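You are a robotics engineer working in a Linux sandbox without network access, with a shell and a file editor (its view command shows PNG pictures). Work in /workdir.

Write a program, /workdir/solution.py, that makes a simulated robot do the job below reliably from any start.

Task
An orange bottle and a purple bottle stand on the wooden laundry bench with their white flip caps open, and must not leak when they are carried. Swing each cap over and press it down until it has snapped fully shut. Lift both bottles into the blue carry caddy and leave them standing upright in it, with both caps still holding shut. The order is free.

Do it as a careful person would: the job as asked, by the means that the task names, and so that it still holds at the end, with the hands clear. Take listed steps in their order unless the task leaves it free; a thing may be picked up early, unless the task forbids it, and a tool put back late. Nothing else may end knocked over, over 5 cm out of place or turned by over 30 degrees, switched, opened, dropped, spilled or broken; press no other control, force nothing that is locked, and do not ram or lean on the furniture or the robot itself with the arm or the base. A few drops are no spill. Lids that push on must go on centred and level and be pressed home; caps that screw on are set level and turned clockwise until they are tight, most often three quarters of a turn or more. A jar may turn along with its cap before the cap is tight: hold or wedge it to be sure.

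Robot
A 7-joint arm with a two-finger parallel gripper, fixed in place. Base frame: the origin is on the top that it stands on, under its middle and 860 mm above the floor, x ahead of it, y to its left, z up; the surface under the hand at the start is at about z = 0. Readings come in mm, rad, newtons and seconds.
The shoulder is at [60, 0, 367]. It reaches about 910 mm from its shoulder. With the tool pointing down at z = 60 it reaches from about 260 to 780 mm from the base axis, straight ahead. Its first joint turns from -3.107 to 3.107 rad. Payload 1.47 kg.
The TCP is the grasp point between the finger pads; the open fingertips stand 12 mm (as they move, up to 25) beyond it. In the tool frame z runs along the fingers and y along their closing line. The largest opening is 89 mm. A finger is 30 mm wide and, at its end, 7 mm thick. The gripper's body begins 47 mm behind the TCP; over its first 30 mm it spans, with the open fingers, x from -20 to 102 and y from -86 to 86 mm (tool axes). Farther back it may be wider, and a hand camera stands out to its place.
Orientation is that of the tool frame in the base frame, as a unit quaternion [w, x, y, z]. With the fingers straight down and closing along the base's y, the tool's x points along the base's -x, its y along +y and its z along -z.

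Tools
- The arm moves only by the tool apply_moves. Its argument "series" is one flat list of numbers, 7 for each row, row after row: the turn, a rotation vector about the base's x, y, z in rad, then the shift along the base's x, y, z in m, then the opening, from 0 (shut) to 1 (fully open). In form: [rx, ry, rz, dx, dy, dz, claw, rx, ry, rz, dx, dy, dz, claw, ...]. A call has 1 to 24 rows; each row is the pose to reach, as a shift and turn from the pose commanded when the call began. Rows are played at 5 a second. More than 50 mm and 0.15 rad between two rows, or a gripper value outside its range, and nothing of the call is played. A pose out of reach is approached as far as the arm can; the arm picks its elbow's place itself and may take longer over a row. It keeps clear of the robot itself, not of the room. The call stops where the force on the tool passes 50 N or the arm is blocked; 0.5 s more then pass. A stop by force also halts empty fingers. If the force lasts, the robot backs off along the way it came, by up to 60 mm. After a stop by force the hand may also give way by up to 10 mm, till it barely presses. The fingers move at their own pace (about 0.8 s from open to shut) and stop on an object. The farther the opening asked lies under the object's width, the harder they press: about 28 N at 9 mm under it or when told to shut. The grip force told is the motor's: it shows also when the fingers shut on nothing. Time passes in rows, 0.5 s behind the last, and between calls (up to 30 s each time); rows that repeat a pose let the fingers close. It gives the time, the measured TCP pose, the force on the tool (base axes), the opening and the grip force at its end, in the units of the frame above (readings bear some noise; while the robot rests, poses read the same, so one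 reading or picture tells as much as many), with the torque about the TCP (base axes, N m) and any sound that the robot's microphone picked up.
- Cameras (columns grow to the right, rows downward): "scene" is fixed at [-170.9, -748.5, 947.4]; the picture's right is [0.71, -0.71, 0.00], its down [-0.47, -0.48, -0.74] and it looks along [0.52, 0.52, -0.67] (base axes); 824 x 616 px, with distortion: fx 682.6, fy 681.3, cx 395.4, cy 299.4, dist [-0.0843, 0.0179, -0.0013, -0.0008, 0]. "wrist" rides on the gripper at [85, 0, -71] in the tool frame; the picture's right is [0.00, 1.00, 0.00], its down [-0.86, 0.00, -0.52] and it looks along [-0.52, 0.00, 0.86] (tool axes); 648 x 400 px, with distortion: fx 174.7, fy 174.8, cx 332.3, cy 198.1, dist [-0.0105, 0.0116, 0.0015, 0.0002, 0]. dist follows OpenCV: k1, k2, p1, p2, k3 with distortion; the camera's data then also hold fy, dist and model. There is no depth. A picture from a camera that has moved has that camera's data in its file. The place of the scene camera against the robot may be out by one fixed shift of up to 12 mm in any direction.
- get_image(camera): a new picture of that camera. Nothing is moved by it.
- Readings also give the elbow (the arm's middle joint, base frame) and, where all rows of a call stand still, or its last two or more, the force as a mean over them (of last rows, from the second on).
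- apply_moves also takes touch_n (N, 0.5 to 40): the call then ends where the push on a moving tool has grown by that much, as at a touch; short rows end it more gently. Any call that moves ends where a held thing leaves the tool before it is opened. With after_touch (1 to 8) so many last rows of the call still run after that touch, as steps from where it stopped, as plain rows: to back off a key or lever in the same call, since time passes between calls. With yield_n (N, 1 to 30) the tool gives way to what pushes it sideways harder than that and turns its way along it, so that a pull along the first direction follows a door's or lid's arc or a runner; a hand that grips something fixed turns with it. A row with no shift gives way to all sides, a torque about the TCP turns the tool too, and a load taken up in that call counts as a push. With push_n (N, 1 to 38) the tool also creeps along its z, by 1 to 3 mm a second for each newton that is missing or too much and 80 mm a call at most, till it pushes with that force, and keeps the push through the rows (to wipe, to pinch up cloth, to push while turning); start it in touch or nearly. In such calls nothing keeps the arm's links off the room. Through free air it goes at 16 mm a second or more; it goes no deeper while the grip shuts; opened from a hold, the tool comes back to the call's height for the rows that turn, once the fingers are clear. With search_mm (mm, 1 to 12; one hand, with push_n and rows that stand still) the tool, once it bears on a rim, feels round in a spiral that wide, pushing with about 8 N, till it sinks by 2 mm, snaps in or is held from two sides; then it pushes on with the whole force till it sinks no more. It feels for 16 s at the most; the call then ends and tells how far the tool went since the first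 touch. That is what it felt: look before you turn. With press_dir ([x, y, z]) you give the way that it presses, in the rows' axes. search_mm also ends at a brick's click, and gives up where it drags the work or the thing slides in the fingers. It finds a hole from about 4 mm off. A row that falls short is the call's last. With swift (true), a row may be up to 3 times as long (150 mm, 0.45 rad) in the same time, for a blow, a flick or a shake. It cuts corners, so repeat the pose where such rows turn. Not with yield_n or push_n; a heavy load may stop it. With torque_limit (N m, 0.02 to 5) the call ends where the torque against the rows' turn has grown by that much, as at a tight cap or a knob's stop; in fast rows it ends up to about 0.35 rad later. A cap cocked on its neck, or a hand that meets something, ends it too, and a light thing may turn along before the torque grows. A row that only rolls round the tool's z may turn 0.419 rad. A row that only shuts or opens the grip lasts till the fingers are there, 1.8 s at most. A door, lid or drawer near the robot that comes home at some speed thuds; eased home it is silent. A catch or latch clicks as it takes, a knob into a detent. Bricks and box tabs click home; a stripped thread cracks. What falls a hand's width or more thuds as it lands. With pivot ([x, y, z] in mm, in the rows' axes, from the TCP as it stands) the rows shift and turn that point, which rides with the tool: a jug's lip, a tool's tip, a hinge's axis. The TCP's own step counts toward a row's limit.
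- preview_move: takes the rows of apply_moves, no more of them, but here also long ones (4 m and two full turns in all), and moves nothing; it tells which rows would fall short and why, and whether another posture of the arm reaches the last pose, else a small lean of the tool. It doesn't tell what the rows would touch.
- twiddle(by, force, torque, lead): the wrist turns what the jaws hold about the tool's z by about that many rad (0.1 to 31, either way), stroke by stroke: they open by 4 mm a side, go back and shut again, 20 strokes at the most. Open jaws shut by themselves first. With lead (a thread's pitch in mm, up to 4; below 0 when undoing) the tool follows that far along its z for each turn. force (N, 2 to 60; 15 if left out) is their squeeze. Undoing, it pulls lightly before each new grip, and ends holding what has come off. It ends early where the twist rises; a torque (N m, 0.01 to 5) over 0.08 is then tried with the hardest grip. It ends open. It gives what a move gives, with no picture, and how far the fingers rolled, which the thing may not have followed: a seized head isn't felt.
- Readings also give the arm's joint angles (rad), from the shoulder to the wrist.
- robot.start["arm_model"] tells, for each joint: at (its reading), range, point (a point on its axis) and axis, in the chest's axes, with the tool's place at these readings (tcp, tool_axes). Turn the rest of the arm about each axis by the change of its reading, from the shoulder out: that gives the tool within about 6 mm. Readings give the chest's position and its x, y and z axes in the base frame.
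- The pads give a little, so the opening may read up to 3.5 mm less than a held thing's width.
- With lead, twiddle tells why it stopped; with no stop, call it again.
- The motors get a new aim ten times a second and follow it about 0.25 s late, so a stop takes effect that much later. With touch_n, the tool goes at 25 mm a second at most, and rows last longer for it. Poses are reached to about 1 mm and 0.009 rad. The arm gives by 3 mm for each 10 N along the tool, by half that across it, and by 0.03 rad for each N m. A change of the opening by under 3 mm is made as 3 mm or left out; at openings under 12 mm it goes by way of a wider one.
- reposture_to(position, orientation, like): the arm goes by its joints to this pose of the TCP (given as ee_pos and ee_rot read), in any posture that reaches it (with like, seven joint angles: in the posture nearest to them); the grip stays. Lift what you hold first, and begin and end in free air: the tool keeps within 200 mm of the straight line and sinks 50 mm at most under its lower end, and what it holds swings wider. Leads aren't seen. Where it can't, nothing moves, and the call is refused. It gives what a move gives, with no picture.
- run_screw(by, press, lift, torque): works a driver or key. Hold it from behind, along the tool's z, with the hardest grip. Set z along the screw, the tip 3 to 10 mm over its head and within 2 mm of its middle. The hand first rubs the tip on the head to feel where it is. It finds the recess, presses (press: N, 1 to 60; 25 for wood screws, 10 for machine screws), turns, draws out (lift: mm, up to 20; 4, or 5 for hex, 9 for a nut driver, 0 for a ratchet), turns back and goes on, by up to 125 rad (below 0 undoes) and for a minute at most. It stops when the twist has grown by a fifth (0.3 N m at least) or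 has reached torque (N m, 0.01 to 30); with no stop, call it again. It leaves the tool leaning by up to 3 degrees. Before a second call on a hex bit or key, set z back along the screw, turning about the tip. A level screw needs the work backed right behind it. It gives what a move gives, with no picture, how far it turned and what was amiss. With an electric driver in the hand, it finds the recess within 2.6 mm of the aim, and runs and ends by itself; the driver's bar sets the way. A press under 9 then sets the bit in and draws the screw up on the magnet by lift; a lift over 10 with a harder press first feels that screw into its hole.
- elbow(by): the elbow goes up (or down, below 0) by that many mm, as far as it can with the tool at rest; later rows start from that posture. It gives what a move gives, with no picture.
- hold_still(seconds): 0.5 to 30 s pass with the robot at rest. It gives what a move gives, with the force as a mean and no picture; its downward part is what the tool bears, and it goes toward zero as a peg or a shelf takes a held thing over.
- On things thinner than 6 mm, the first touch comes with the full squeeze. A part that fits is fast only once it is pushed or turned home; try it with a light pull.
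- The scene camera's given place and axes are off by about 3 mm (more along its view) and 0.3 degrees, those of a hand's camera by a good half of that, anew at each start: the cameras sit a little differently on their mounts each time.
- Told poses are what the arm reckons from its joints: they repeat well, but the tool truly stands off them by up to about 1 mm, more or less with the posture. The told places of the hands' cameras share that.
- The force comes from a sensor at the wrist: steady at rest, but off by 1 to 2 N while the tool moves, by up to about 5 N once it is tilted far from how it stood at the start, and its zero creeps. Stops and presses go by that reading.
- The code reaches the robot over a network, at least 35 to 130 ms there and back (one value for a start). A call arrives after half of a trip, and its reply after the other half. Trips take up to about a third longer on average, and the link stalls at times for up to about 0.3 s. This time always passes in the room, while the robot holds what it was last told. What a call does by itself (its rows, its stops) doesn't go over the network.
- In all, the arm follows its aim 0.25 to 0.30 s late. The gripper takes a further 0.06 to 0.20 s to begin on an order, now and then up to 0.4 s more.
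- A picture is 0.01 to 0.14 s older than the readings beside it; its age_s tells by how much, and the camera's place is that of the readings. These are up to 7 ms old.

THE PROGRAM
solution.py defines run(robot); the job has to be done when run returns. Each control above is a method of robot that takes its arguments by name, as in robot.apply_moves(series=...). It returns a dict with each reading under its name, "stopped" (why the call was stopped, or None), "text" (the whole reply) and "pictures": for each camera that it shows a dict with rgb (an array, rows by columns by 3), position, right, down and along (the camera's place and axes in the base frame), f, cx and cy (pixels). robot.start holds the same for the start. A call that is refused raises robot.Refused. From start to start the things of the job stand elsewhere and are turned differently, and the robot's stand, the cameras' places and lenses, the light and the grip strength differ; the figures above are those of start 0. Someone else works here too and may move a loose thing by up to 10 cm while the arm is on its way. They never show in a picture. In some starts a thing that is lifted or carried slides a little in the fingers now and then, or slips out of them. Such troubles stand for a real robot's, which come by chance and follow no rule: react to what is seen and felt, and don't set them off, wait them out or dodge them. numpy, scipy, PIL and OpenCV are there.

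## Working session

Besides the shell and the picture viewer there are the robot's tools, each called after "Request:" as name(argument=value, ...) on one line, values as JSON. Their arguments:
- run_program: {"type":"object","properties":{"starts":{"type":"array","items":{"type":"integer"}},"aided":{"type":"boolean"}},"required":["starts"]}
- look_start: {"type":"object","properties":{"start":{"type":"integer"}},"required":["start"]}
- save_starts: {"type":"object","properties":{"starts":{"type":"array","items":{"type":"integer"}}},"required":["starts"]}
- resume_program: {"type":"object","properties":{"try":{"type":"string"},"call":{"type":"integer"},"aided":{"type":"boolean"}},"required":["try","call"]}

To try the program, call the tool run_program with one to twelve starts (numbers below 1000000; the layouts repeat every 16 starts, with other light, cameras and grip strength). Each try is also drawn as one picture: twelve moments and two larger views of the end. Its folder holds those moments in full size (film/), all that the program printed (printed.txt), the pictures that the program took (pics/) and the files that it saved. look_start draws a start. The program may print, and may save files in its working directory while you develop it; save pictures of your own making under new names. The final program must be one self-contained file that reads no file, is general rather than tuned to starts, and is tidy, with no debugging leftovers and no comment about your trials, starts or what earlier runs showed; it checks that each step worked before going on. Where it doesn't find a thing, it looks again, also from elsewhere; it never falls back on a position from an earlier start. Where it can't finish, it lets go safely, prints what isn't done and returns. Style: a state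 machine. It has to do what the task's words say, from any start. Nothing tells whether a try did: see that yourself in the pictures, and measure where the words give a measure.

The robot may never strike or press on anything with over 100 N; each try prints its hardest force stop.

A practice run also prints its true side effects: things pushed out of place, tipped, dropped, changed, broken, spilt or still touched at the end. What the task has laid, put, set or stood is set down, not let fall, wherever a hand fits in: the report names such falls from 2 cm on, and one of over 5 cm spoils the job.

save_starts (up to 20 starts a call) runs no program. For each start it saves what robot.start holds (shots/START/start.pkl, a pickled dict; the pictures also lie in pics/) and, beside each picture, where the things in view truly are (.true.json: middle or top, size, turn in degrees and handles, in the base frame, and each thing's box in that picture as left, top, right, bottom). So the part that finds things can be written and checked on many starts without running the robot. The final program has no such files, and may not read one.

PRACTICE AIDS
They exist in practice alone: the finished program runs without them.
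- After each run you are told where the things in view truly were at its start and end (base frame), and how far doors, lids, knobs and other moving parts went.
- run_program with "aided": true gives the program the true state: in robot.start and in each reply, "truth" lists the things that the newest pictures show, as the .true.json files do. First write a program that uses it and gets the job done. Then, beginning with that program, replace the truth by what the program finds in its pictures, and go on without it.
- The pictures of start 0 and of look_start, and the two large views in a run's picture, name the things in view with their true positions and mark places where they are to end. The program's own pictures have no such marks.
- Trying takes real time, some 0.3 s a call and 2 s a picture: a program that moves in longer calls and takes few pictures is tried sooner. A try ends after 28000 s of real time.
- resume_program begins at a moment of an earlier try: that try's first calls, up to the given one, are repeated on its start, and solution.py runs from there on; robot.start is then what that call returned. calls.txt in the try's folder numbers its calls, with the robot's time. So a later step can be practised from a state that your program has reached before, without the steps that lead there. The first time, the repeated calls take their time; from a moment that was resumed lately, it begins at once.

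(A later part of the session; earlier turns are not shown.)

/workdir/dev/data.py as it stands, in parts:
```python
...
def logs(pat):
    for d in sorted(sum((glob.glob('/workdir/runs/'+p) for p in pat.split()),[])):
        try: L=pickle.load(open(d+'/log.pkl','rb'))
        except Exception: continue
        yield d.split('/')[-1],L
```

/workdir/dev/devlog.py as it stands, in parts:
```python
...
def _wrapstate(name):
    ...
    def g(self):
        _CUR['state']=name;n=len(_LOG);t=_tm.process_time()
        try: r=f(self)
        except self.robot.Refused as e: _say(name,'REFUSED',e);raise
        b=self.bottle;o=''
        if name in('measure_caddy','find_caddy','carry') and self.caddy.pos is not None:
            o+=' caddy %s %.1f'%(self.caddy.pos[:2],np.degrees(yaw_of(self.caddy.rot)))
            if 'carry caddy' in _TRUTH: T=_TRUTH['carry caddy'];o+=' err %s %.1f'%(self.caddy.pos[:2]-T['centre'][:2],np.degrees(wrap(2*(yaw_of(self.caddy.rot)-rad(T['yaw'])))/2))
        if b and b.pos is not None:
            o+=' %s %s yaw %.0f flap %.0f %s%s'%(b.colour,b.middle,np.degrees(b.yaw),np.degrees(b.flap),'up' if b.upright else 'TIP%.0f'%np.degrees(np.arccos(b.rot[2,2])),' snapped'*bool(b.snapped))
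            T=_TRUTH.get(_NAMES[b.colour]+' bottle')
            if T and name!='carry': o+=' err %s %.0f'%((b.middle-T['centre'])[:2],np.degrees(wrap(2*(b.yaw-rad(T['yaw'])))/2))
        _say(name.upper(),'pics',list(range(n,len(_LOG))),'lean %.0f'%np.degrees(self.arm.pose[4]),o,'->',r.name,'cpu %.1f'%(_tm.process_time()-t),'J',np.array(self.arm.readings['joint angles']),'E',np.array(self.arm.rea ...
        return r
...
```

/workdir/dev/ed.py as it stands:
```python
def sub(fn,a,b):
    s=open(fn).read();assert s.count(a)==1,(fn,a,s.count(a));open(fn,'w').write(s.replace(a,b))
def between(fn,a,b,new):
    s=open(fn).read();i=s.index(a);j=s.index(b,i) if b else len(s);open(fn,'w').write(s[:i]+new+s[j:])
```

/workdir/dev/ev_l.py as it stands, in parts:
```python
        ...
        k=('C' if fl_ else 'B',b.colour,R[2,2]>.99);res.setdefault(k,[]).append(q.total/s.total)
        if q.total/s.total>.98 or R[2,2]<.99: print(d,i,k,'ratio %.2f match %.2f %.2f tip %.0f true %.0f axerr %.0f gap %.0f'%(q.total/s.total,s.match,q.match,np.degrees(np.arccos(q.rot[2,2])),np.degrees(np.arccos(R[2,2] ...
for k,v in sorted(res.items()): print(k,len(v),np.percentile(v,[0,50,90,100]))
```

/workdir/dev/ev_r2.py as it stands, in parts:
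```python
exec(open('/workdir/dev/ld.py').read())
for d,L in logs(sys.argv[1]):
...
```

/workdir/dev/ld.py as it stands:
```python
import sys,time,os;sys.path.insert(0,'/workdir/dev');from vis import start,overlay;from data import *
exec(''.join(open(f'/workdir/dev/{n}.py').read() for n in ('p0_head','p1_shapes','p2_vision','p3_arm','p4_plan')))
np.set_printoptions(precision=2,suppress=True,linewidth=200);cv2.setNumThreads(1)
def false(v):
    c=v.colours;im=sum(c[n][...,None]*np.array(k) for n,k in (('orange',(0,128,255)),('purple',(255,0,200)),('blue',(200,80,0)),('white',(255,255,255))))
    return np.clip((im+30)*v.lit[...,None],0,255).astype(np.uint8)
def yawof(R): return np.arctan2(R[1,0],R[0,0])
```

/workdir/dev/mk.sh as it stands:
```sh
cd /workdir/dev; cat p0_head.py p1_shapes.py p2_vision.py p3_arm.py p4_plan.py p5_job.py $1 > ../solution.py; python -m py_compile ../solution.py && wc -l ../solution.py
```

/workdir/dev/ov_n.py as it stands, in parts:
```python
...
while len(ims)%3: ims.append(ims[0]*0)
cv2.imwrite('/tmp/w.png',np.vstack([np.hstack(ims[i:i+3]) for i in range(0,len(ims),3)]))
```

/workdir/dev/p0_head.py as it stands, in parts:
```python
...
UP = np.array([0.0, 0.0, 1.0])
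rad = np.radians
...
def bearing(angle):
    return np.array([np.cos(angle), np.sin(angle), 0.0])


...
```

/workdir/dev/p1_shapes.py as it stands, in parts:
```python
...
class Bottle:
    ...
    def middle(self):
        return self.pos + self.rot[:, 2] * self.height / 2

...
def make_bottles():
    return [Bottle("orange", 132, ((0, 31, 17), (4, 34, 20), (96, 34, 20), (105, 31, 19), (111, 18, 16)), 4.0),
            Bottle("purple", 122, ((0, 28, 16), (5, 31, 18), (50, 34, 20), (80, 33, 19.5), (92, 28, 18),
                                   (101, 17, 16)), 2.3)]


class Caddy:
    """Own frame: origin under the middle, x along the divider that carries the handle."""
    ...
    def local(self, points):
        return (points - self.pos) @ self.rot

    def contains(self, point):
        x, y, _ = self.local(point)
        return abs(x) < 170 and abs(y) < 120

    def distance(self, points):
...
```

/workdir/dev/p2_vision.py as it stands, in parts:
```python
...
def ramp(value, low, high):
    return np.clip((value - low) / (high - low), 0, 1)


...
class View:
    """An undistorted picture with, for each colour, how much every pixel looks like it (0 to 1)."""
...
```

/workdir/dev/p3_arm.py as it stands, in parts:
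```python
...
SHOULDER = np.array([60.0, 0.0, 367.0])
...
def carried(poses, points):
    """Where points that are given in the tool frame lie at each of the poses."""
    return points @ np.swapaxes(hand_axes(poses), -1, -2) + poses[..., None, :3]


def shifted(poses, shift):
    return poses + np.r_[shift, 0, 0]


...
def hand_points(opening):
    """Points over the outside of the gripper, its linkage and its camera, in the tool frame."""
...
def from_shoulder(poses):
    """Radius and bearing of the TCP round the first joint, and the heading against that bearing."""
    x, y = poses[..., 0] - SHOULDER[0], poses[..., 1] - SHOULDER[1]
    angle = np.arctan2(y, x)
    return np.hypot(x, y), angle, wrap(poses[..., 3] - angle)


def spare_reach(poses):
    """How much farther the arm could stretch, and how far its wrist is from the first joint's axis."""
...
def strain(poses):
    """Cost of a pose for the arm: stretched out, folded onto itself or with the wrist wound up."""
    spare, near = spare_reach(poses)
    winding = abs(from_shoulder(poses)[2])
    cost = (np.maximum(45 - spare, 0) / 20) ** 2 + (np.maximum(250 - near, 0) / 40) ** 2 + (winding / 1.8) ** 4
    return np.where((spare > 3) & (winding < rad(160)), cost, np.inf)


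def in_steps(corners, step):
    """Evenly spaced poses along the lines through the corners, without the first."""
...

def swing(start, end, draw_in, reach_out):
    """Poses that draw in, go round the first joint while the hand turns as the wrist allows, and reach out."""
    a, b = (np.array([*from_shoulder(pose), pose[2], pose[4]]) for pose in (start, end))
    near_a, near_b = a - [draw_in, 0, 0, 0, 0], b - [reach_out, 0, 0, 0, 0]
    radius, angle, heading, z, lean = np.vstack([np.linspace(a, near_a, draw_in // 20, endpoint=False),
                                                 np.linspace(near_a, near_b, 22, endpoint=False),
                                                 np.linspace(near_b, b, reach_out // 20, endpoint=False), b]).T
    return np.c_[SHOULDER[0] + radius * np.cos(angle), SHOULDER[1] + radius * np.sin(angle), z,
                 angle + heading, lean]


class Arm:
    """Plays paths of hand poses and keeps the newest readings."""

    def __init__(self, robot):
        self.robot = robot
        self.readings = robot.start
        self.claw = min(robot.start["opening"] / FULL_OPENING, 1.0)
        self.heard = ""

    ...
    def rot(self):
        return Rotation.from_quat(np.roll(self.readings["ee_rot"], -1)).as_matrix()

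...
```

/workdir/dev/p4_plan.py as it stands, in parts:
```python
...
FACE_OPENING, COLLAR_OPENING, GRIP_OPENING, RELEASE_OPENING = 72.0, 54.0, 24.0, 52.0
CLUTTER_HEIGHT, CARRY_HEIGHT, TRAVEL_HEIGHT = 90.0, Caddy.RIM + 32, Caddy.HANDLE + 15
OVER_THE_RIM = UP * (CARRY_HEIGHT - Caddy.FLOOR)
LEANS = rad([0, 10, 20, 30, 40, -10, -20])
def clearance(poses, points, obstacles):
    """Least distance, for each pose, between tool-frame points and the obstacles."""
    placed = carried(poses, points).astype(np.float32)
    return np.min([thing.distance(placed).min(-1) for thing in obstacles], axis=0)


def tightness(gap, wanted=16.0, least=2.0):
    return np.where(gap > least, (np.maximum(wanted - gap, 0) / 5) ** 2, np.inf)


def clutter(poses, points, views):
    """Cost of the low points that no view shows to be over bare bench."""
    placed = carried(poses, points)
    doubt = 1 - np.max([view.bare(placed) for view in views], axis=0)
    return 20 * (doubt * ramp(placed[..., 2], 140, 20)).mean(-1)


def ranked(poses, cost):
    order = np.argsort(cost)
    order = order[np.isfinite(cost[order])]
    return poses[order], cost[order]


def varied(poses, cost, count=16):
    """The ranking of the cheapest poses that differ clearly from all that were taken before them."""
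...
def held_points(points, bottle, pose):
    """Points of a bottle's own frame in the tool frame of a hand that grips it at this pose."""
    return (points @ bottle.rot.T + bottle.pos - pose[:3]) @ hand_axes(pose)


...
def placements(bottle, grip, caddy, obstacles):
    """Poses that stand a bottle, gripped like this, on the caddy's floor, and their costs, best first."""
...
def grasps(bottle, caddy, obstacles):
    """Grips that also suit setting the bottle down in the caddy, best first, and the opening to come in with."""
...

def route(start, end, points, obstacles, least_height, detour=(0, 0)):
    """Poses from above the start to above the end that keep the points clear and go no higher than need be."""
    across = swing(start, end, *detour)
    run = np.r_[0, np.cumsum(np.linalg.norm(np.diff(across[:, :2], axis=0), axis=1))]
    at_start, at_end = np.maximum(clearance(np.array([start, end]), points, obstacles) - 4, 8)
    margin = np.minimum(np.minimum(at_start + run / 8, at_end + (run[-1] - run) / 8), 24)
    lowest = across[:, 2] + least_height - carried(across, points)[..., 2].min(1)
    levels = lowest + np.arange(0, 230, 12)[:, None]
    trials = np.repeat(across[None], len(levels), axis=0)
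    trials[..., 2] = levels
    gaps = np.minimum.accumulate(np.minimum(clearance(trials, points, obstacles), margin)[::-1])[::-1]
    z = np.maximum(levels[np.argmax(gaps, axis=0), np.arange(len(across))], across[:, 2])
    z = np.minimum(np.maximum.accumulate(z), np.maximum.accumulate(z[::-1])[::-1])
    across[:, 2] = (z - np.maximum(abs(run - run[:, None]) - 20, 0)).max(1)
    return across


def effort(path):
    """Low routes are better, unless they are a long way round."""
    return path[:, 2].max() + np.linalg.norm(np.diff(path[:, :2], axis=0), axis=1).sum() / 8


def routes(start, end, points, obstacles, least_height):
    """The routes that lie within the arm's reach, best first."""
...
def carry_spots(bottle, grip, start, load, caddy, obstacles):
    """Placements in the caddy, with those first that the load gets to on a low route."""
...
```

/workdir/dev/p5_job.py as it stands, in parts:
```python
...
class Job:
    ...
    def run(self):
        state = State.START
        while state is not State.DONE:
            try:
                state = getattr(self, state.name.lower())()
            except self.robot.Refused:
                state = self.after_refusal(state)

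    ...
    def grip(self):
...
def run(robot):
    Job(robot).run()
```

View /workdir/runs/018_start19/film.png

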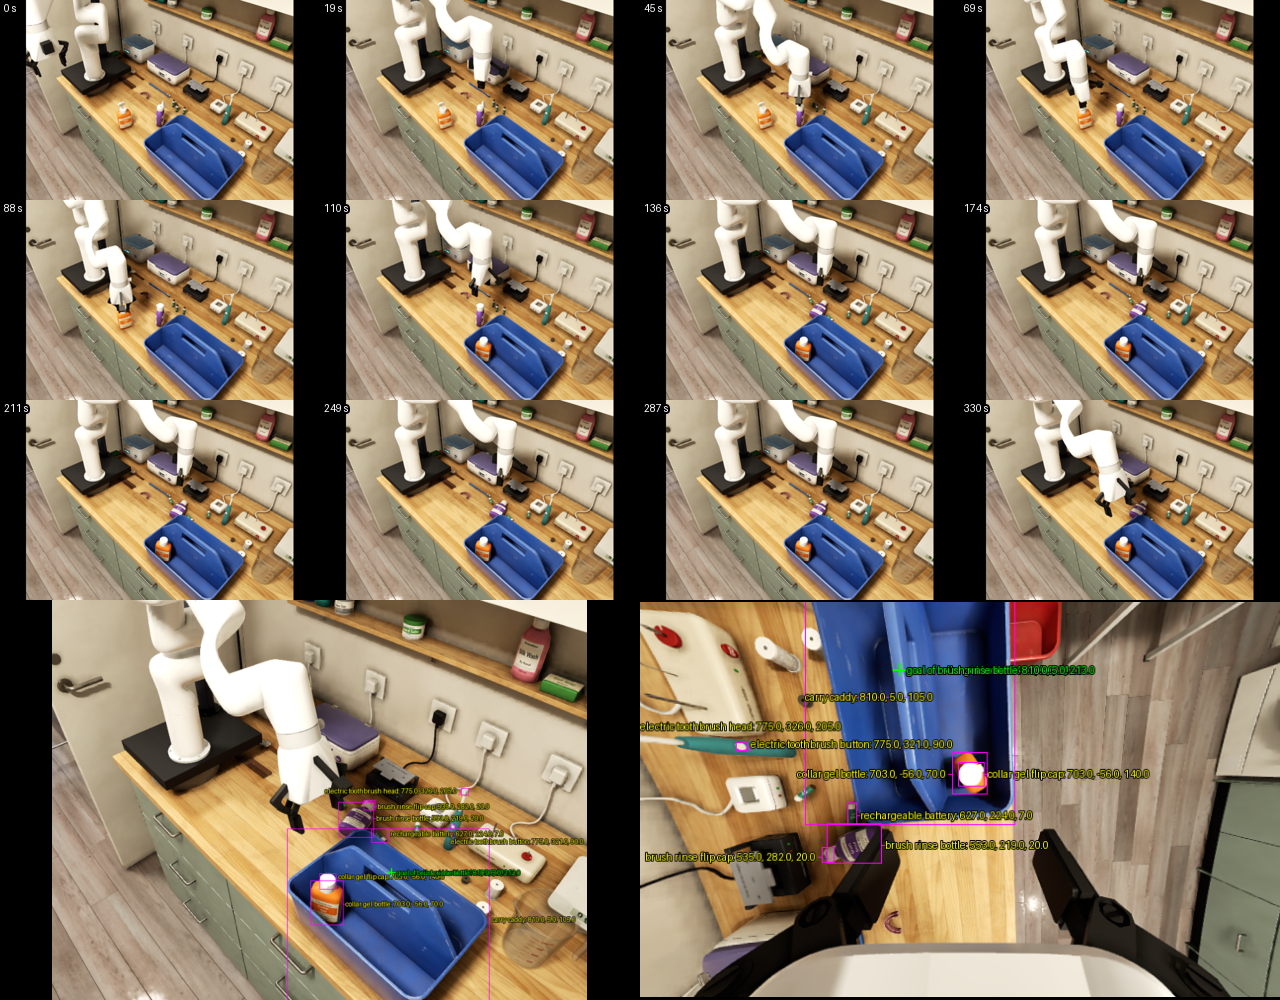

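```bash
cd /workdir/dev; export OPENBLAS_NUM_THREADS=1; cat data.py | head -30; python - <<'E'
from ed import *
sub('p4_plan.py','''def clutter(poses, points, views):''','''class Clutter:
    """Small things of unknown kind, taken to stand wherever the views do not show bare bench."""
    CELL, HALF_SPAN, HEIGHT = 10.0, 700.0, 66.0

    def __init__(self, views, bottle):
        self.corner = bottle.middle[:2] - self.HALF_SPAN
        steps = np.arange(0, 2 * self.HALF_SPAN, self.CELL) + self.CELL / 2
        cells = np.dstack(np.meshgrid(*(self.corner[:, None] + steps), 5.0, indexing="ij"))
        bare = np.max([view.bare(cells) for view in views], axis=0) > 0.4
        bare |= bottle.distance(cells) < 25
        self.heights = self.HEIGHT * cv2.dilate((~bare).astype(np.float32), np.ones((3, 3), np.uint8))

    def distance(self, points):
        cell = np.clip((points[..., :2] - self.corner) // self.CELL, 0, len(self.heights) - 1).astype(int)
        return points[..., 2] - self.heights[cell[..., 0], cell[..., 1]]


def clutter(poses, points, views):''')
E
cat > ov_c.py <<'E'
exec(open('/workdir/dev/ld.py').read())
ims=[]
for d,L in logs(sys.argv[1]):
    for c in ('orange','purple'):
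        ii=[i for i,l in enumerate(L) if l['tag']=='grip' and l['who']==c and l['cam']=='scene']
        if not ii or 'est' not in L[ii[0]]: continue
        i=ii[0];l=L[i+1];B={b.colour:b for b in make_bottles()};cad=Caddy();cad.pos,cad.rot=l['caddy']
        for k,b in B.items(): b.pos,b.rot,b.flap,b.snapped=l['est'][k][:4]
        j=max(k for k in range(i) if L[k]['tag']=='inspect' and L[k]['who']==c)
        V=[View(L[k]['pic'],L[k]['cam']=='wrist') for k in (j,i,i+1)]
        b=B[c];t=time.time();C=Clutter(V,b);t=time.time()-t
        im=np.dstack([255-C.heights*2]*3).astype(np.uint8);im=cv2.resize(im,None,fx=3,fy=3,interpolation=0)
        px=lambda p:tuple(((p[:2]-C.corner)/10*3)[::-1].astype(int).tolist())
        for x in B.values():
            if x.pos is not None: cv2.circle(im,px(x.pos),9,(0,128,255) if x.colour=='orange' else (255,0,200),2 if x is b else 1)
        cv2.polylines(im,[np.array([px(p) for p in Caddy.TUB[:20]@cad.rot.T+cad.pos])],True,(255,0,0))
        ob=[Stand,cad]+[x for x in B.values() if x is not b and x.pos is not None]
        g=grasps(b,cad,ob)[0][0];load=np.vstack([hand_points(40),held_points(b.outline,b,g)])
        if len(sys.argv)>2:
            sp=carry_spots(b,g,g,load,cad,ob,C)[0]
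            R=routes(g,shifted(sp,OVER_THE_RIM),load,ob+[C],SKIM_HEIGHT)[0];S=in_steps([g,*R],35)
            for p in S: h=p[2]-g[2];cv2.circle(im,px(p),2,(0,160,0) if h<45 else (0,200,200) if h<110 else (0,0,255),-1)
            print(d,c[0],'lean %.0f'%np.degrees(g[4]),'gap %.0f'%clearance(sp,load,ob),' '.join('%.0f'%(p[2]-g[2]) for p in S))
        im=im[70:390,70:350].copy();cv2.putText(im,d[4:]+c[0],(2,12),0,.45,(0,0,200));ims.append(im)
while len(ims)%6: ims.append(ims[0]*0)
cv2.imwrite('/tmp/w.png',np.vstack([np.hstack(ims[i:i+6]) for i in range(0,len(ims),6)]))
E
python ov_c.py '008* 010_start0 010_start7'
```

```text
import glob,pickle,numpy as np
from scipy.spatial.transform import Rotation
NAMES={'orange':'collar gel','purple':'brush rinse'}
def rz(a): return Rotation.from_euler('z',a,degrees=True).as_matrix()
def true_pose(T,colour):
    t=T[NAMES[colour]+' bottle'];c=np.array(t['centre']);h=t['size'][2];f=T.get(NAMES[colour]+' flip cap')
    if t['tilt']<8: R=rz(t['yaw'])
    else:
        x=-np.array(f['axis']);x/=np.linalg.norm(x);v=np.array(f['pivot'])-c;v-=x*(v@x)
        v/=np.linalg.norm(v);z=Rotation.from_rotvec(x*np.arctan2(17,h/2)).apply(v);R=np.c_[x,np.cross(z,x),z]
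    return c-R[:,2]*h/2,R,np.radians(f['now']) if f else 0
def logs(pat):
    for d in sorted(sum((glob.glob('/workdir/runs/'+p) for p in pat.split()),[])):
        try: L=pickle.load(open(d+'/log.pkl','rb'))
        except Exception: continue
        yield d.split('/')[-1],L
```

View /tmp/w.png

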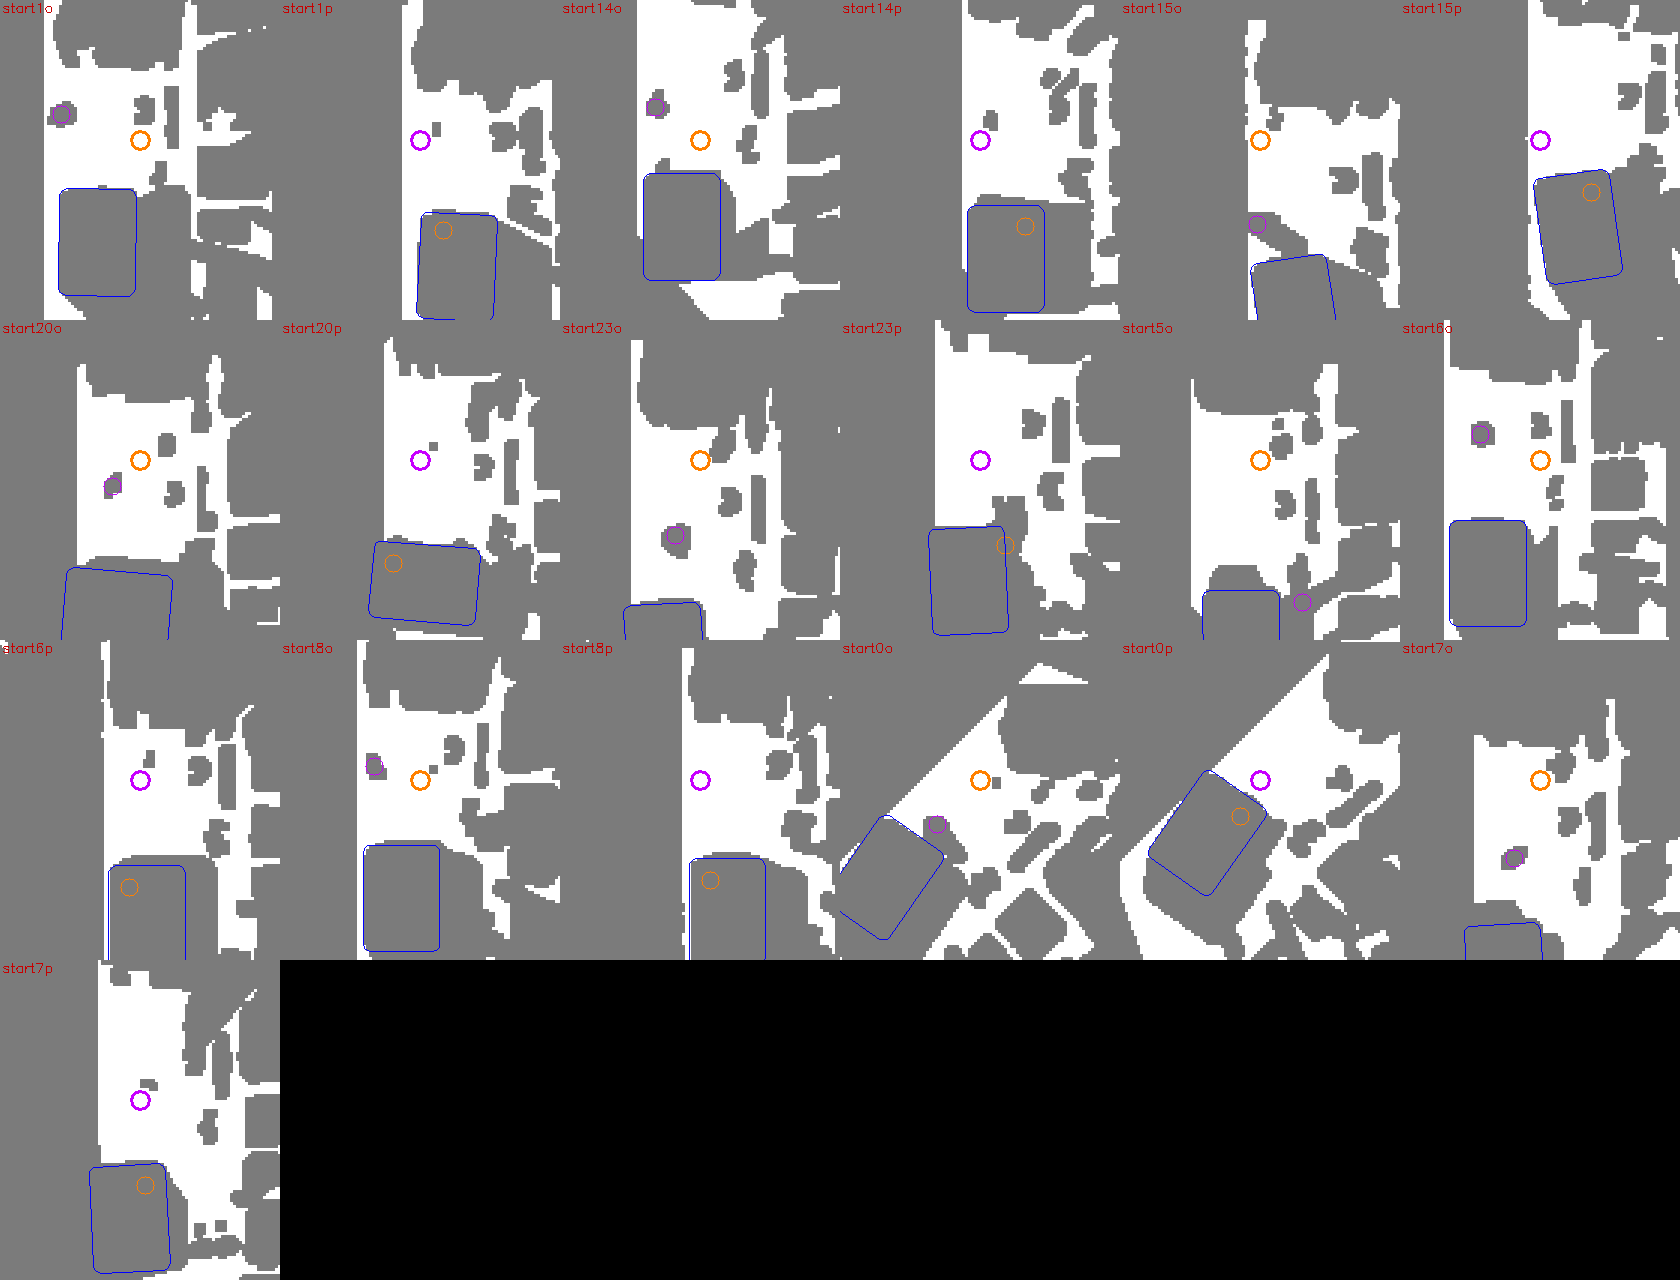

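```bash
cd /workdir/dev; export OPENBLAS_NUM_THREADS=1; python - <<'E'
from ed import *
sub('p4_plan.py','CLUTTER_HEIGHT, CARRY_HEIGHT, TRAVEL_HEIGHT = 90.0,','SKIM_HEIGHT, CARRY_HEIGHT, TRAVEL_HEIGHT = 26.0,')
sub('p4_plan.py','across[:, 2] = (z - np.maximum(abs(run - run[:, None]) - 20, 0)).max(1)','across[:, 2] = (z - 4 * np.maximum(abs(run - run[:, None]) - 16, 0)).max(1)')
sub('p4_plan.py','np.arange(0, 230, 12)[:, None]','np.arange(0, 290, 12)[:, None]')
between('p4_plan.py','def effort(path):',None,'''def effort(start, path, end):
    """Short routes are better, and the more so the lower they stay."""
    return (in_steps([start, *path, end], 35)[:, 2] - 80).sum() / 100


def routes(start, end, points, obstacles, least_height):
    """The routes that lie within the arm's reach, best first."""
    options = []
    for detour in ((0, 0), (0, 120), (80, 120)):
        path = route(start, end, points, obstacles, least_height, detour)
        spare, near = spare_reach(path[1:])
        if spare.min() > 0 and (not any(detour) or near.min() > min(near[0], 250) - 5):
            options.append(path)
    return sorted(options, key=lambda path: effort(start, path, end))


def carry_spots(bottle, grip, start, load, caddy, obstacles, clutter):
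    """Placements in the caddy, with those first that the load gets to on a low route."""
    spots, cost = varied(*placements(bottle, grip, caddy, obstacles), 24)
    for index, end in enumerate(shifted(spots, OVER_THE_RIM)):
        paths = routes(start, end, load, [*obstacles, clutter], SKIM_HEIGHT)
        cost[index] += effort(start, paths[0], end) if paths else 100
    return ranked(spots, cost)[0]
''')
E
python ov_c.py '008* 010_start0 010_start7' r
```

```text
008_start1 o lean -20 gap 13 26 34 53 83 117 146 146 146 146 153
008_start1 p lean -20 gap 18 26 26 31 43 54 66 93 125 146 146 163 170 170 165 153
008_start14 o lean 30 gap 12 27 51 77 102 128 151 153 153 153 153
008_start14 p lean -20 gap 18 26 27 41 57 72 96 128 146 146 146 146 153
008_start15 o lean -20 gap 17 26 26 35 47 58 69 82 98 103 115 126 137 149 153 153 153 153
008_start15 p lean -20 gap 18 26 26 28 44 77 110 140 146 146 146 146 146 146 146 146 146 151 153
008_start20 o lean 10 gap 12 26 26 27 37 48 59 70 81 92 112 138 146 146 146 153
008_start20 p lean 40 gap 16 26 27 37 50 63 76 89 120 144 146 146 146 153
008_start23 o lean -20 gap 17 26 26 26 31 40 50 59 68 77 86 95 104 112 126 146 146 146 153
008_start23 p lean -20 gap 12 26 27 38 53 67 81 95 110 124 138 152 157 172 189 179 153
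008_start5 o lean -20 gap 17 26 26 31 61 88 98 98 98 98 98 98 101 113 137 146 146 146 153
008_start6 o lean -20 gap 17 26 31 47 63 81 111 141 146 146 146 153
008_start6 p lean -20 gap 11 26 29 46 64 81 99 116 134 151 153 153 153 153
008_start8 o lean -20 gap 17 26 29 46 62 79 110 143 146 146 146 153
008_start8 p lean -20 gap 18 26 34 52 70 88 106 123 140 153 155 170 182 166
010_start0 o lean -20 gap 17 26 34 53 73 102 132 158 158 158 158 155 153 153
010_start0 p lean -10 gap 10 35 67 99 130 153 153 158 163 153
010_start7 o lean -20 gap 17 26 26 26 31 41 50 59 68 77 86 95 104 112 126 146 146 146 153
010_start7 p lean -20 gap 12 26 29 43 59 74 89 104 120 136 151 157 172 189 179 153
```

View /tmp/w.png

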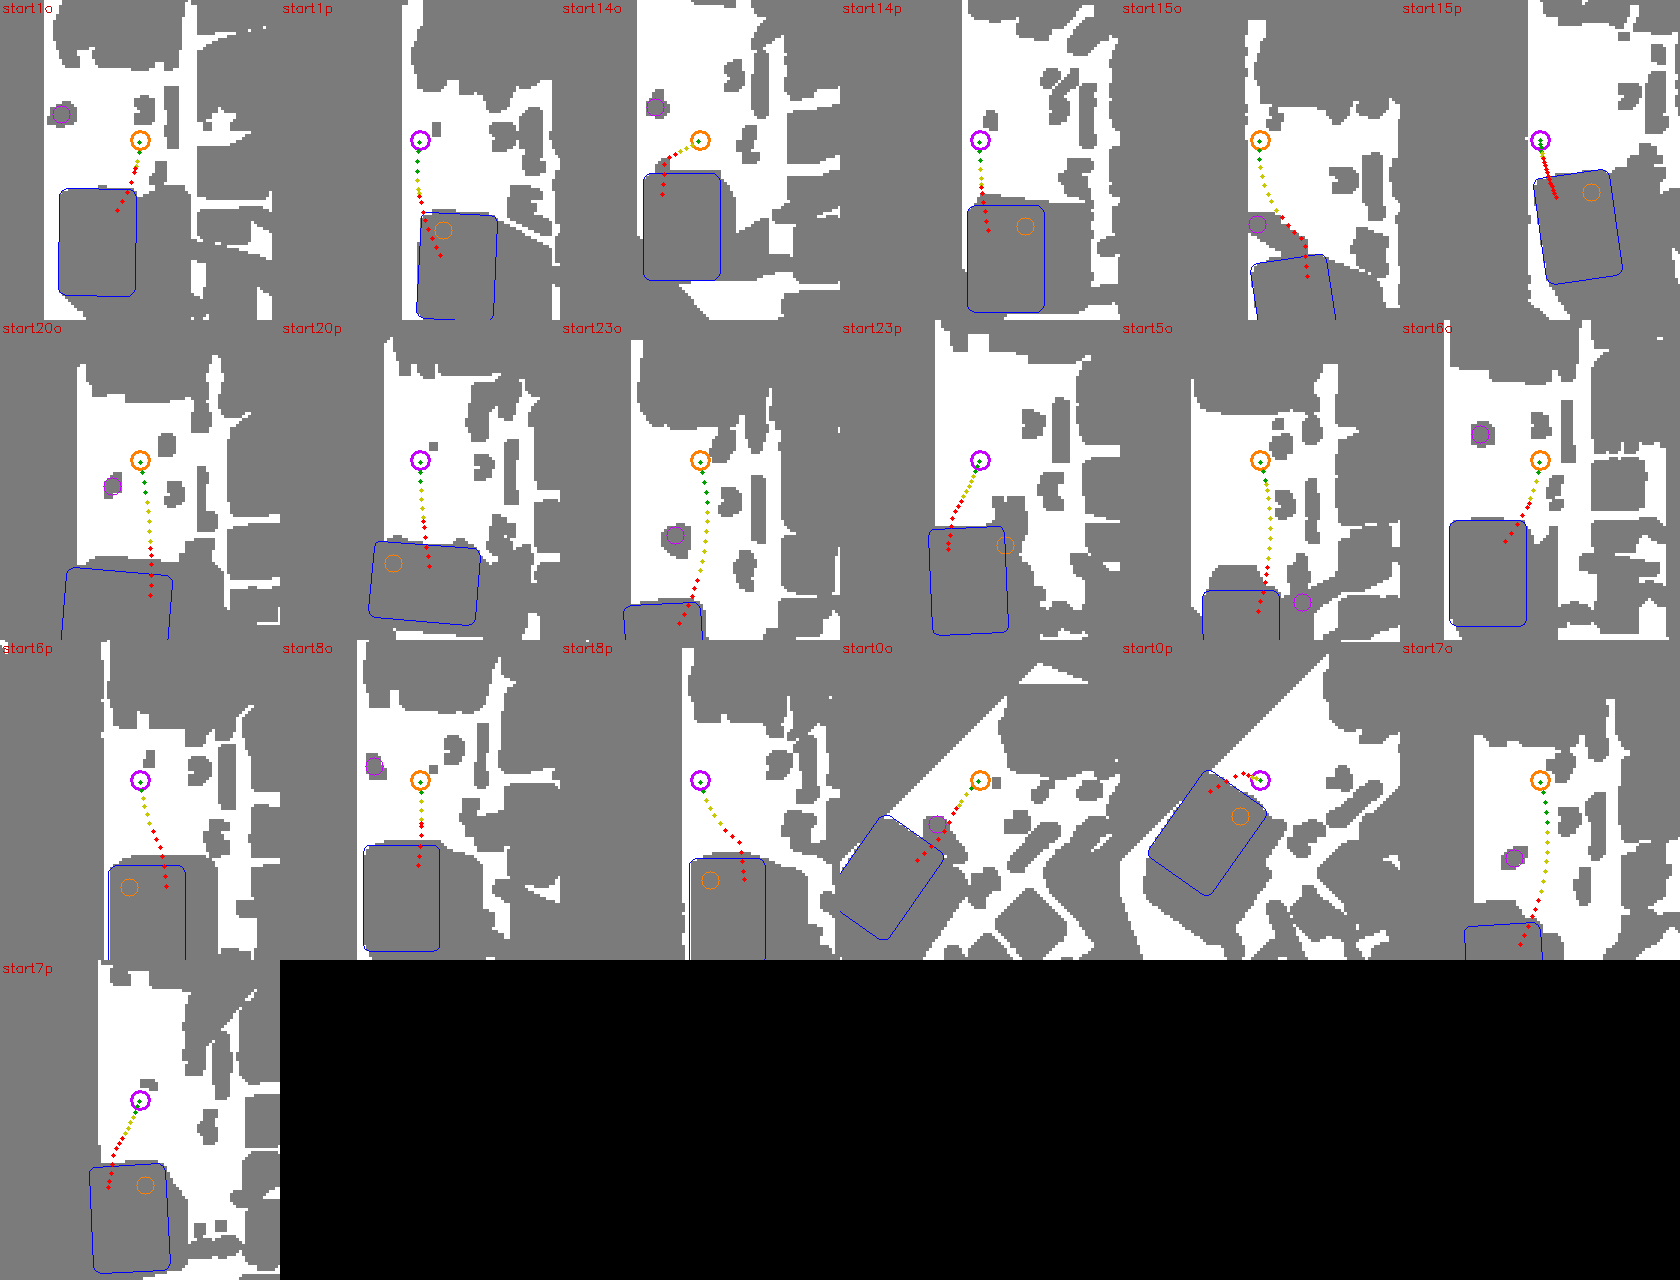

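```bash
cd /workdir/dev; export OPENBLAS_NUM_THREADS=1; python - <<'E'
from ed import *
between('p3_arm.py','def swing(','class Arm:','''def swing(corners):
    """Poses that go round the first joint from corner to corner while the hand turns as the wrist allows."""
    polar = np.array([[*from_shoulder(pose), pose[2], pose[4]] for pose in corners])
    legs = [np.linspace(a, b, 2 + int(np.linalg.norm((b - a) * [1, a[0], 100, 0, 100]) / 16), endpoint=False)
            for a, b in zip(polar, polar[1:])]
    radius, angle, heading, z, lean = np.vstack([*legs, polar[-1]]).T
    return np.c_[SHOULDER[0] + radius * np.cos(angle), SHOULDER[1] + radius * np.sin(angle), z,
                 angle + heading, lean]


''')
between('p4_plan.py','class Clutter:','def clutter(','''class Clutter:
    """Small things of unknown kind, taken to stand wherever the views do not show bare bench."""
    CELL, HALF_SPAN, HEIGHT = 10.0, 700.0, 66.0

    def __init__(self, views, bottle, caddy):
        self.corner = bottle.middle[:2] - self.HALF_SPAN
        steps = np.arange(0, 2 * self.HALF_SPAN, self.CELL) + self.CELL / 2
        cells = np.dstack(np.meshgrid(*(self.corner[:, None] + steps), 5.0, indexing="ij"))
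        bare = (np.max([view.bare(cells) for view in views], axis=0) > 0.4) | (bottle.distance(cells) < 25)
        bare = (bare | caddy.contains(cells, 45)).astype(np.uint8)
        self.heights = self.HEIGHT * (1 - cv2.erode(bare, np.ones((3, 3), np.uint8)))
        bare = cv2.morphologyEx(bare, cv2.MORPH_CLOSE, np.ones((3, 3), np.uint8))
        self.free = cv2.distanceTransform(bare, cv2.DIST_L2, 3) * self.CELL

    def cell(self, points):
        index = np.clip((points[..., :2] - self.corner) // self.CELL, 0, len(self.heights) - 1).astype(int)
        return index[..., 0], index[..., 1]

    def distance(self, points):
        return points[..., 2] - self.heights[self.cell(points)]

    def crowding(self, points):
        """0 where a bottle could fall over without harm, up to 1 close to other things or the bench's edge."""
        return ramp(self.free[self.cell(points)], 160, 40)


''')
sub('p1_shapes.py','''    def contains(self, point):
        x, y, _ = self.local(point)
        return abs(x) < 170 and abs(y) < 120
''','''    def contains(self, points, margin=0):
        return (abs(self.local(points)[..., :2]) < np.array([170, 120]) + margin).all(-1)
''')
between('p4_plan.py','def route(',None,'''def route(corners, points, obstacles, least_height):
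    """Poses from above the first corner to above the last that keep the points clear and no higher than need be."""
    across = swing(corners)
    run = np.r_[0, np.cumsum(np.linalg.norm(np.diff(across[:, :2], axis=0), axis=1))]
    at_start, at_end = np.maximum(clearance(across[[0, -1]], points, obstacles) - 4, 8)
    margin = np.minimum(np.minimum(at_start + run / 8, at_end + (run[-1] - run) / 8), 24)
    lowest = across[:, 2] + least_height - carried(across, points)[..., 2].min(1)
    levels = lowest + np.arange(0, 290, 12)[:, None]
    trials = np.repeat(across[None], len(levels), axis=0)
    trials[..., 2] = levels
    gaps = np.minimum.accumulate(np.minimum(clearance(trials, points, obstacles), margin)[::-1])[::-1]
    z = np.maximum(levels[np.argmax(gaps, axis=0), np.arange(len(across))], across[:, 2])
    z = np.minimum(np.maximum.accumulate(z), np.maximum.accumulate(z[::-1])[::-1])
    across[:, 2] = (z - 6 * np.maximum(abs(run - run[:, None]) - 12, 0)).max(1)
    return across


def routes(start, end, points, obstacles, least_height, stops=()):
    """The routes within the arm's reach: straight, drawn in to turn the hand, or by way of one of the stops."""
    near_start, near_end = (shifted(pose, -bearing(from_shoulder(pose)[1]) * back)
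                            for pose, back in ((start, 80), (end, 120)))
    for by_way_of in ([], [near_end], [near_start, near_end], *([stop] for stop in stops)):
        path = route([start, *by_way_of, end], points, obstacles, least_height)
        spare, near = spare_reach(path[1:])
        if spare.min() > 0 and (not by_way_of or near.min() > min(near[0], 250) - 5):
            yield path


def lifting_places(spot, load, obstacles, clutter):
    """Poses low over open bench beside the caddy, from which the load has a short way up and in to a spot."""
    shifts = np.array([bearing(way) * length for way in rad(np.arange(0, 360, 12)) for length in range(110, 200, 15)])
    poses = spot + np.c_[shifts + UP * SKIM_HEIGHT, np.zeros((len(shifts), 2))]
    cost = strain(poses) + tightness(clearance(poses, load, [*obstacles, clutter]), 30, 20)
    return varied(poses, cost + 6 * clutter.crowding(poses) + np.linalg.norm(shifts, axis=1) / 25, 3)[0]


def carry_plans(bottle, grip, start, load, caddy, obstacles, clutter):
    """Placements in the caddy with routes to above them, the short and low ones over open bench first."""
    plans = []
    for spot, cost in zip(*varied(*placements(bottle, grip, caddy, obstacles), 14)):
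        end, stops = shifted(spot, OVER_THE_RIM), lifting_places(spot, load, obstacles, clutter)
        for path in routes(start, end, load, [*obstacles, clutter], SKIM_HEIGHT, stops):
            rows = in_steps([start, *path, end], CARRY_STEP)[:, :3]
            crowding = np.where(caddy.contains(rows, -35), 0.3, clutter.crowding(rows))
            plans.append((cost + ((rows[:, 2] - grip[2] + 20) * (1 + 3 * crowding)).sum() / 250, spot, path))
    return [(spot, path) for _, spot, path in sorted(plans, key=lambda plan: plan[0])]
''')
sub('p4_plan.py','OVER_THE_RIM = UP','CARRY_STEP = 35.0\nOVER_THE_RIM = UP')
s=open('ov_c.py').read()
s=s.replace('C=Clutter(V,b)','C=Clutter(V,b,cad)').replace('''            sp=carry_spots(b,g,g,load,cad,ob,C)[0]
            R=routes(g,shifted(sp,OVER_THE_RIM),load,ob+[C],SKIM_HEIGHT)[0];S''','''            t=time.time();sp,R=carry_plans(b,g,g,load,cad,ob,C)[0];t=time.time()-t;S''').replace("print(d,c[0],","print(d,c[0],'%.1fs'%t,")
open('ov_c.py','w').write(s)
E
python ov_c.py '008* 010_start0 010_start7' r
```

```text
008_start1 o 1.7s lean -20 gap 17 26 26 26 26 26 33 65 98 132 146 150 155 153
008_start1 p 1.8s lean -20 gap 18 26 26 26 26 26 26 26 26 26 35 38 38 38 38 39 62 96 130 146 146 146 153
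008_start14 o 1.5s lean 30 gap 13 26 26 26 26 26 26 26 28 30 35 59 93 128 146 146 146 153
008_start14 p 1.3s lean -20 gap 18 26 26 35 50 66 86 119 146 146 146 146 153
008_start15 o 2.1s lean -20 gap 17 26 26 26 26 26 26 26 26 26 26 26 27 30 46 76 109 135 146 146 146 153
008_start15 p 2.0s lean -20 gap 17 26 26 26 26 26 26 26 26 26 26 26 26 26 26 26 26 28 29 30 50 83 116 144 168 194 206 218 203
008_start20 o 2.4s lean 10 gap 12 26 26 26 26 26 26 26 26 28 56 90 123 146 146 146 146 153
008_start20 p 2.1s lean 40 gap 16 26 26 26 26 26 26 41 74 108 139 146 146 146 153
008_start23 o 2.4s lean -20 gap 17 26 26 26 31 41 50 59 68 77 86 95 104 113 137 146 146 146 153
008_start23 p 1.7s lean -20 gap 12 26 26 33 48 63 79 112 139 166 188 210 230 214
008_start5 o 2.5s lean -20 gap 13 26 26 29 62 92 98 98 98 98 98 98 98 108 133 146 146 146 153
008_start6 o 1.7s lean -20 gap 17 26 26 26 26 26 39 70 103 135 146 152 155 153
008_start6 p 1.9s lean -20 gap 18 26 26 30 43 56 69 81 106 132 154 174 186 194 176
008_start8 o 1.9s lean -20 gap 17 26 27 40 56 73 106 138 146 146 146 153
008_start8 p 1.9s lean -20 gap 18 26 26 26 26 26 26 26 39 69 102 135 146 146 155 153
010_start0 o 1.7s lean -20 gap 16 26 26 26 26 26 26 26 41 74 98 118 145 146 146 146 153
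010_start0 p 1.3s lean -10 gap 14 31 60 91 123 148 168 189 209 218 202
010_start7 o 2.1s lean -20 gap 17 26 26 26 31 41 50 59 68 77 86 95 104 113 137 146 146 146 153
010_start7 p 0.9s lean -20 gap 12 26 26 26 26 26 26 26 26 29 49 83 117 146 159 188 210 230 238 214
```

View /tmp/w.png

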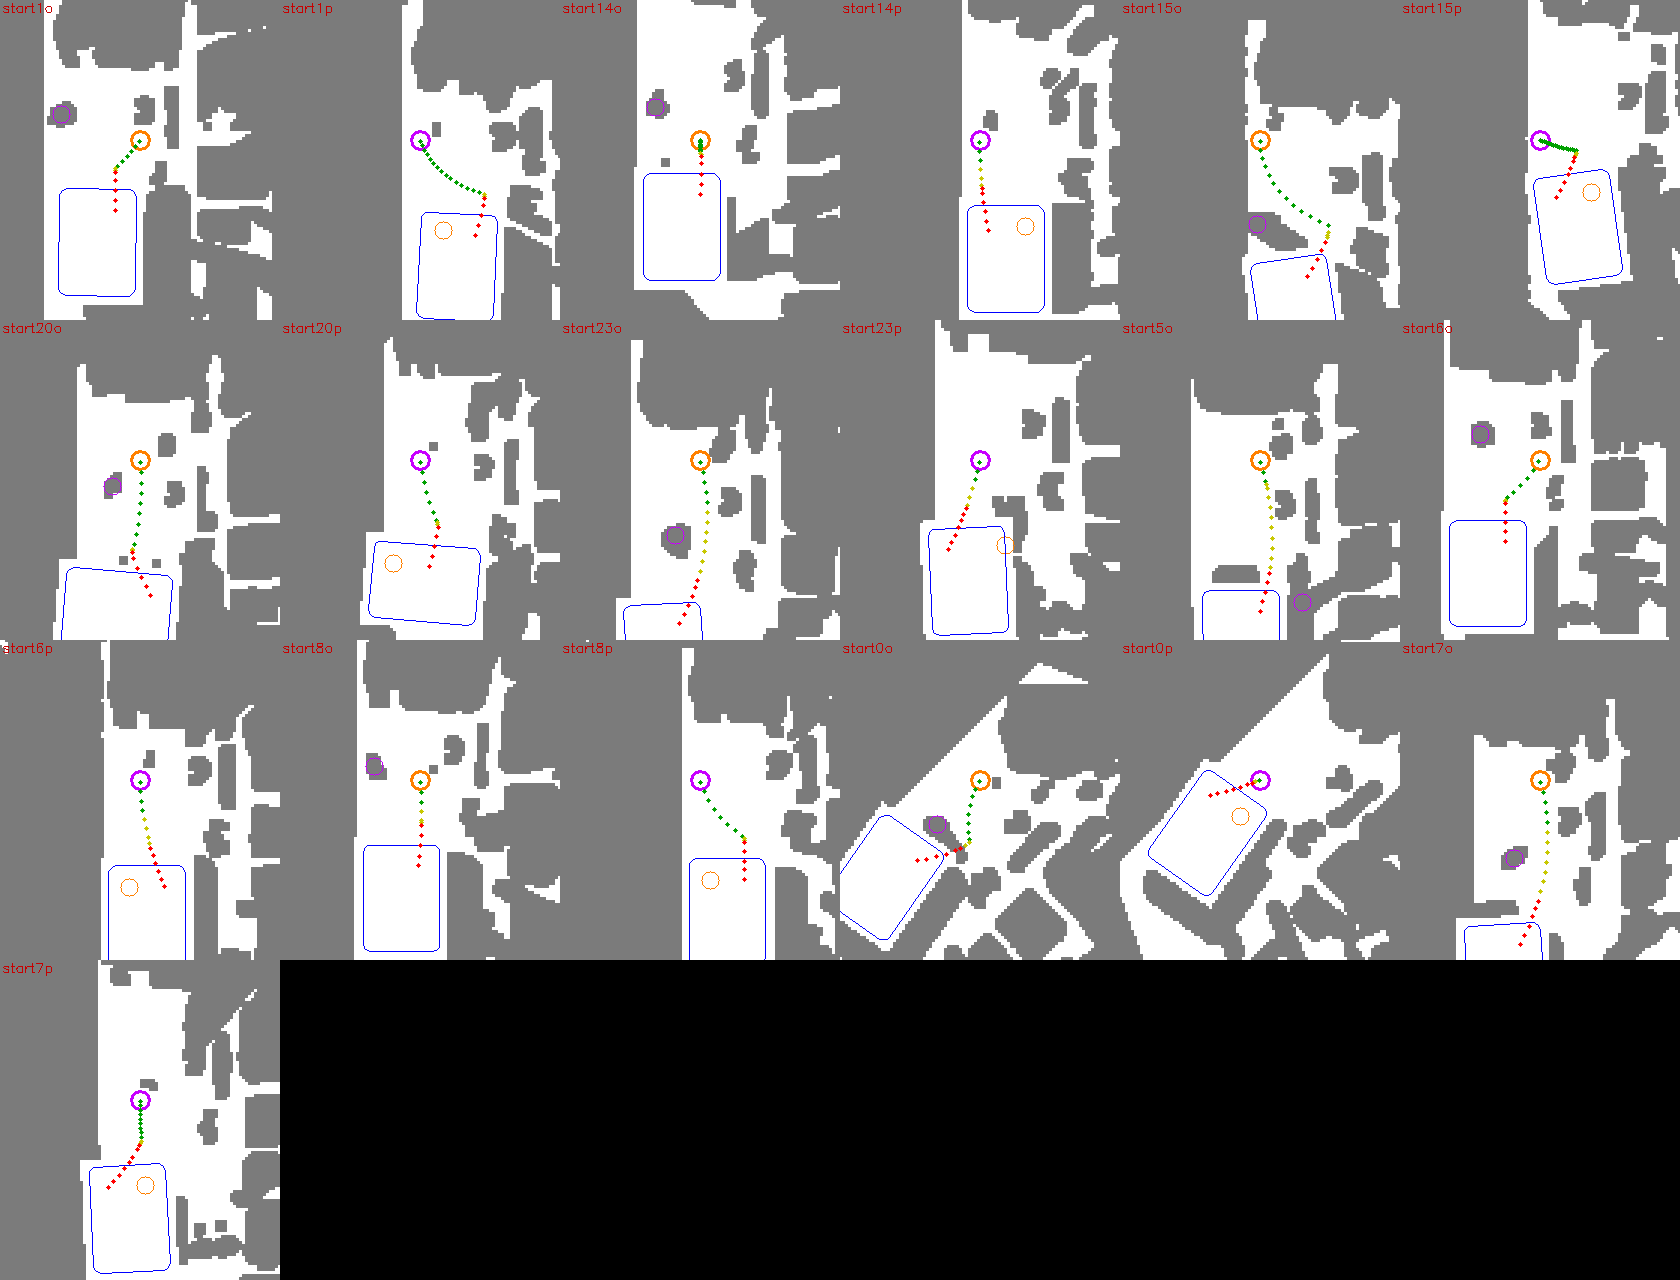

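```bash
cd /workdir/dev; export OPENBLAS_NUM_THREADS=1; python - <<'E'
from ed import *
sub('p4_plan.py','for length in range(110, 200, 15)])','for length in range(110, 270, 15)])')
sub('p4_plan.py','''            crowding = np.where(caddy.contains(rows, -35), 0.3, clutter.crowding(rows))
            plans.append((cost + ((rows[:, 2] - grip[2] + 20) * (1 + 3 * crowding)).sum() / 250, spot, path))
''','''            over_a_wall = ramp(caddy.distance(rows * [1, 1, 0] + UP * Caddy.RIM), 50, 20)
            crowding = np.maximum(clutter.crowding(rows) * ~caddy.contains(rows), over_a_wall)
            height = (rows[:, 2] - grip[2] + 20) / 170
            plans.append((cost + (np.maximum(height, height ** 3) * (0.7 + 1.5 * crowding)).sum(), spot, path))
''')
s=open('ov_c.py').read()
s=s.replace("ob=[Stand,cad]+[x for x in B.values() if x is not b and x.pos is not None]","ob=[Stand,cad]+[x for x in B.values() if x is not b and x.pos is not None and (cad.contains(x.pos) or cad.distance(x.pos)>cad.distance(b.pos))]")
open('ov_c.py','w').write(s)
E
python ov_c.py '008* 010_start0 010_start7' r; cat > /tmp/t.py <<'E'
exec(open('/workdir/dev/ld.py').read())
for d,L in logs('00[7-9]* 01*'):
    last={}
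    for i,l in enumerate(L):
        for n in ('collar gel bottle','brush rinse bottle','carry caddy'):
            if n in l['truth']:
                c=np.array(l['truth'][n]['centre'])
                if n in last and np.linalg.norm(c-last[n])>15 and (n=='carry caddy' or not any(x['tag']=='grip' and NAMES[x['who']] in n for x in L[:i])): print(d,i,l['tag'],l['who'],n,last[n],c)
                last[n]=c
E
python /tmp/t.py
```

```text
008_start1 o 2.0s lean -20 gap 17 26 26 26 26 26 33 65 98 132 146 150 155 153
008_start1 p 2.3s lean -20 gap 18 26 26 26 26 26 26 26 26 26 35 38 38 38 38 39 62 96 130 146 146 146 153
008_start14 o 1.7s lean 30 gap 13 26 26 26 26 26 26 26 28 30 35 59 93 128 146 146 146 153
008_start14 p 1.4s lean -20 gap 18 26 26 35 50 66 86 119 146 146 146 146 153
008_start15 o 2.0s lean -20 gap 17 26 26 26 26 26 26 26 26 26 26 26 27 30 46 76 109 135 146 146 146 153
008_start15 p 2.5s lean -20 gap 15 26 26 26 26 26 26 26 26 26 30 54 87 120 143 154 170 170 170 170 155 153
008_start20 o 1.7s lean 10 gap 12 26 26 26 26 26 26 26 26 26 46 79 112 142 146 146 146 153
008_start20 p 2.1s lean 40 gap 16 26 26 26 26 26 26 41 74 108 139 146 146 146 153
008_start23 o 1.6s lean -20 gap 17 26 26 26 31 41 50 59 68 77 86 95 104 113 137 146 146 146 153
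008_start23 p 1.3s lean -20 gap 12 26 26 26 26 29 43 58 73 88 103 117 132 147 157 179 194 173 153
008_start5 o 2.2s lean -20 gap 13 26 26 26 58 88 98 98 98 98 98 98 100 109 133 146 146 146 153
008_start6 o 2.2s lean -20 gap 17 26 26 26 26 32 66 100 130 146 146 146 153
008_start6 p 2.6s lean -20 gap 14 26 26 26 26 26 26 26 26 26 26 29 50 84 118 141 146 146 146 153
008_start8 o 2.1s lean -20 gap 17 26 27 40 56 73 106 138 146 146 146 153
008_start8 p 2.4s lean -20 gap 18 26 26 26 26 26 26 26 30 58 93 127 146 146 146 153
010_start0 o 1.7s lean -20 gap 17 26 26 26 26 26 27 34 63 93 109 138 146 146 146 153
010_start0 p 1.9s lean -10 gap 14 26 30 59 92 125 150 171 193 206 193
010_start7 o 1.7s lean -20 gap 17 26 26 26 31 41 50 59 68 77 86 95 104 113 137 146 146 146 153
010_start7 p 0.9s lean -20 gap 12 26 27 42 57 73 88 104 119 135 149 158 180 194 172 153
015_start5 7 inspect orange collar gel bottle [752. -14.  72.] [772. -28.  70.]
017_start10 28 grip purple carry caddy [ 579. -572.  105.] [ 681. -599.  105.]
```

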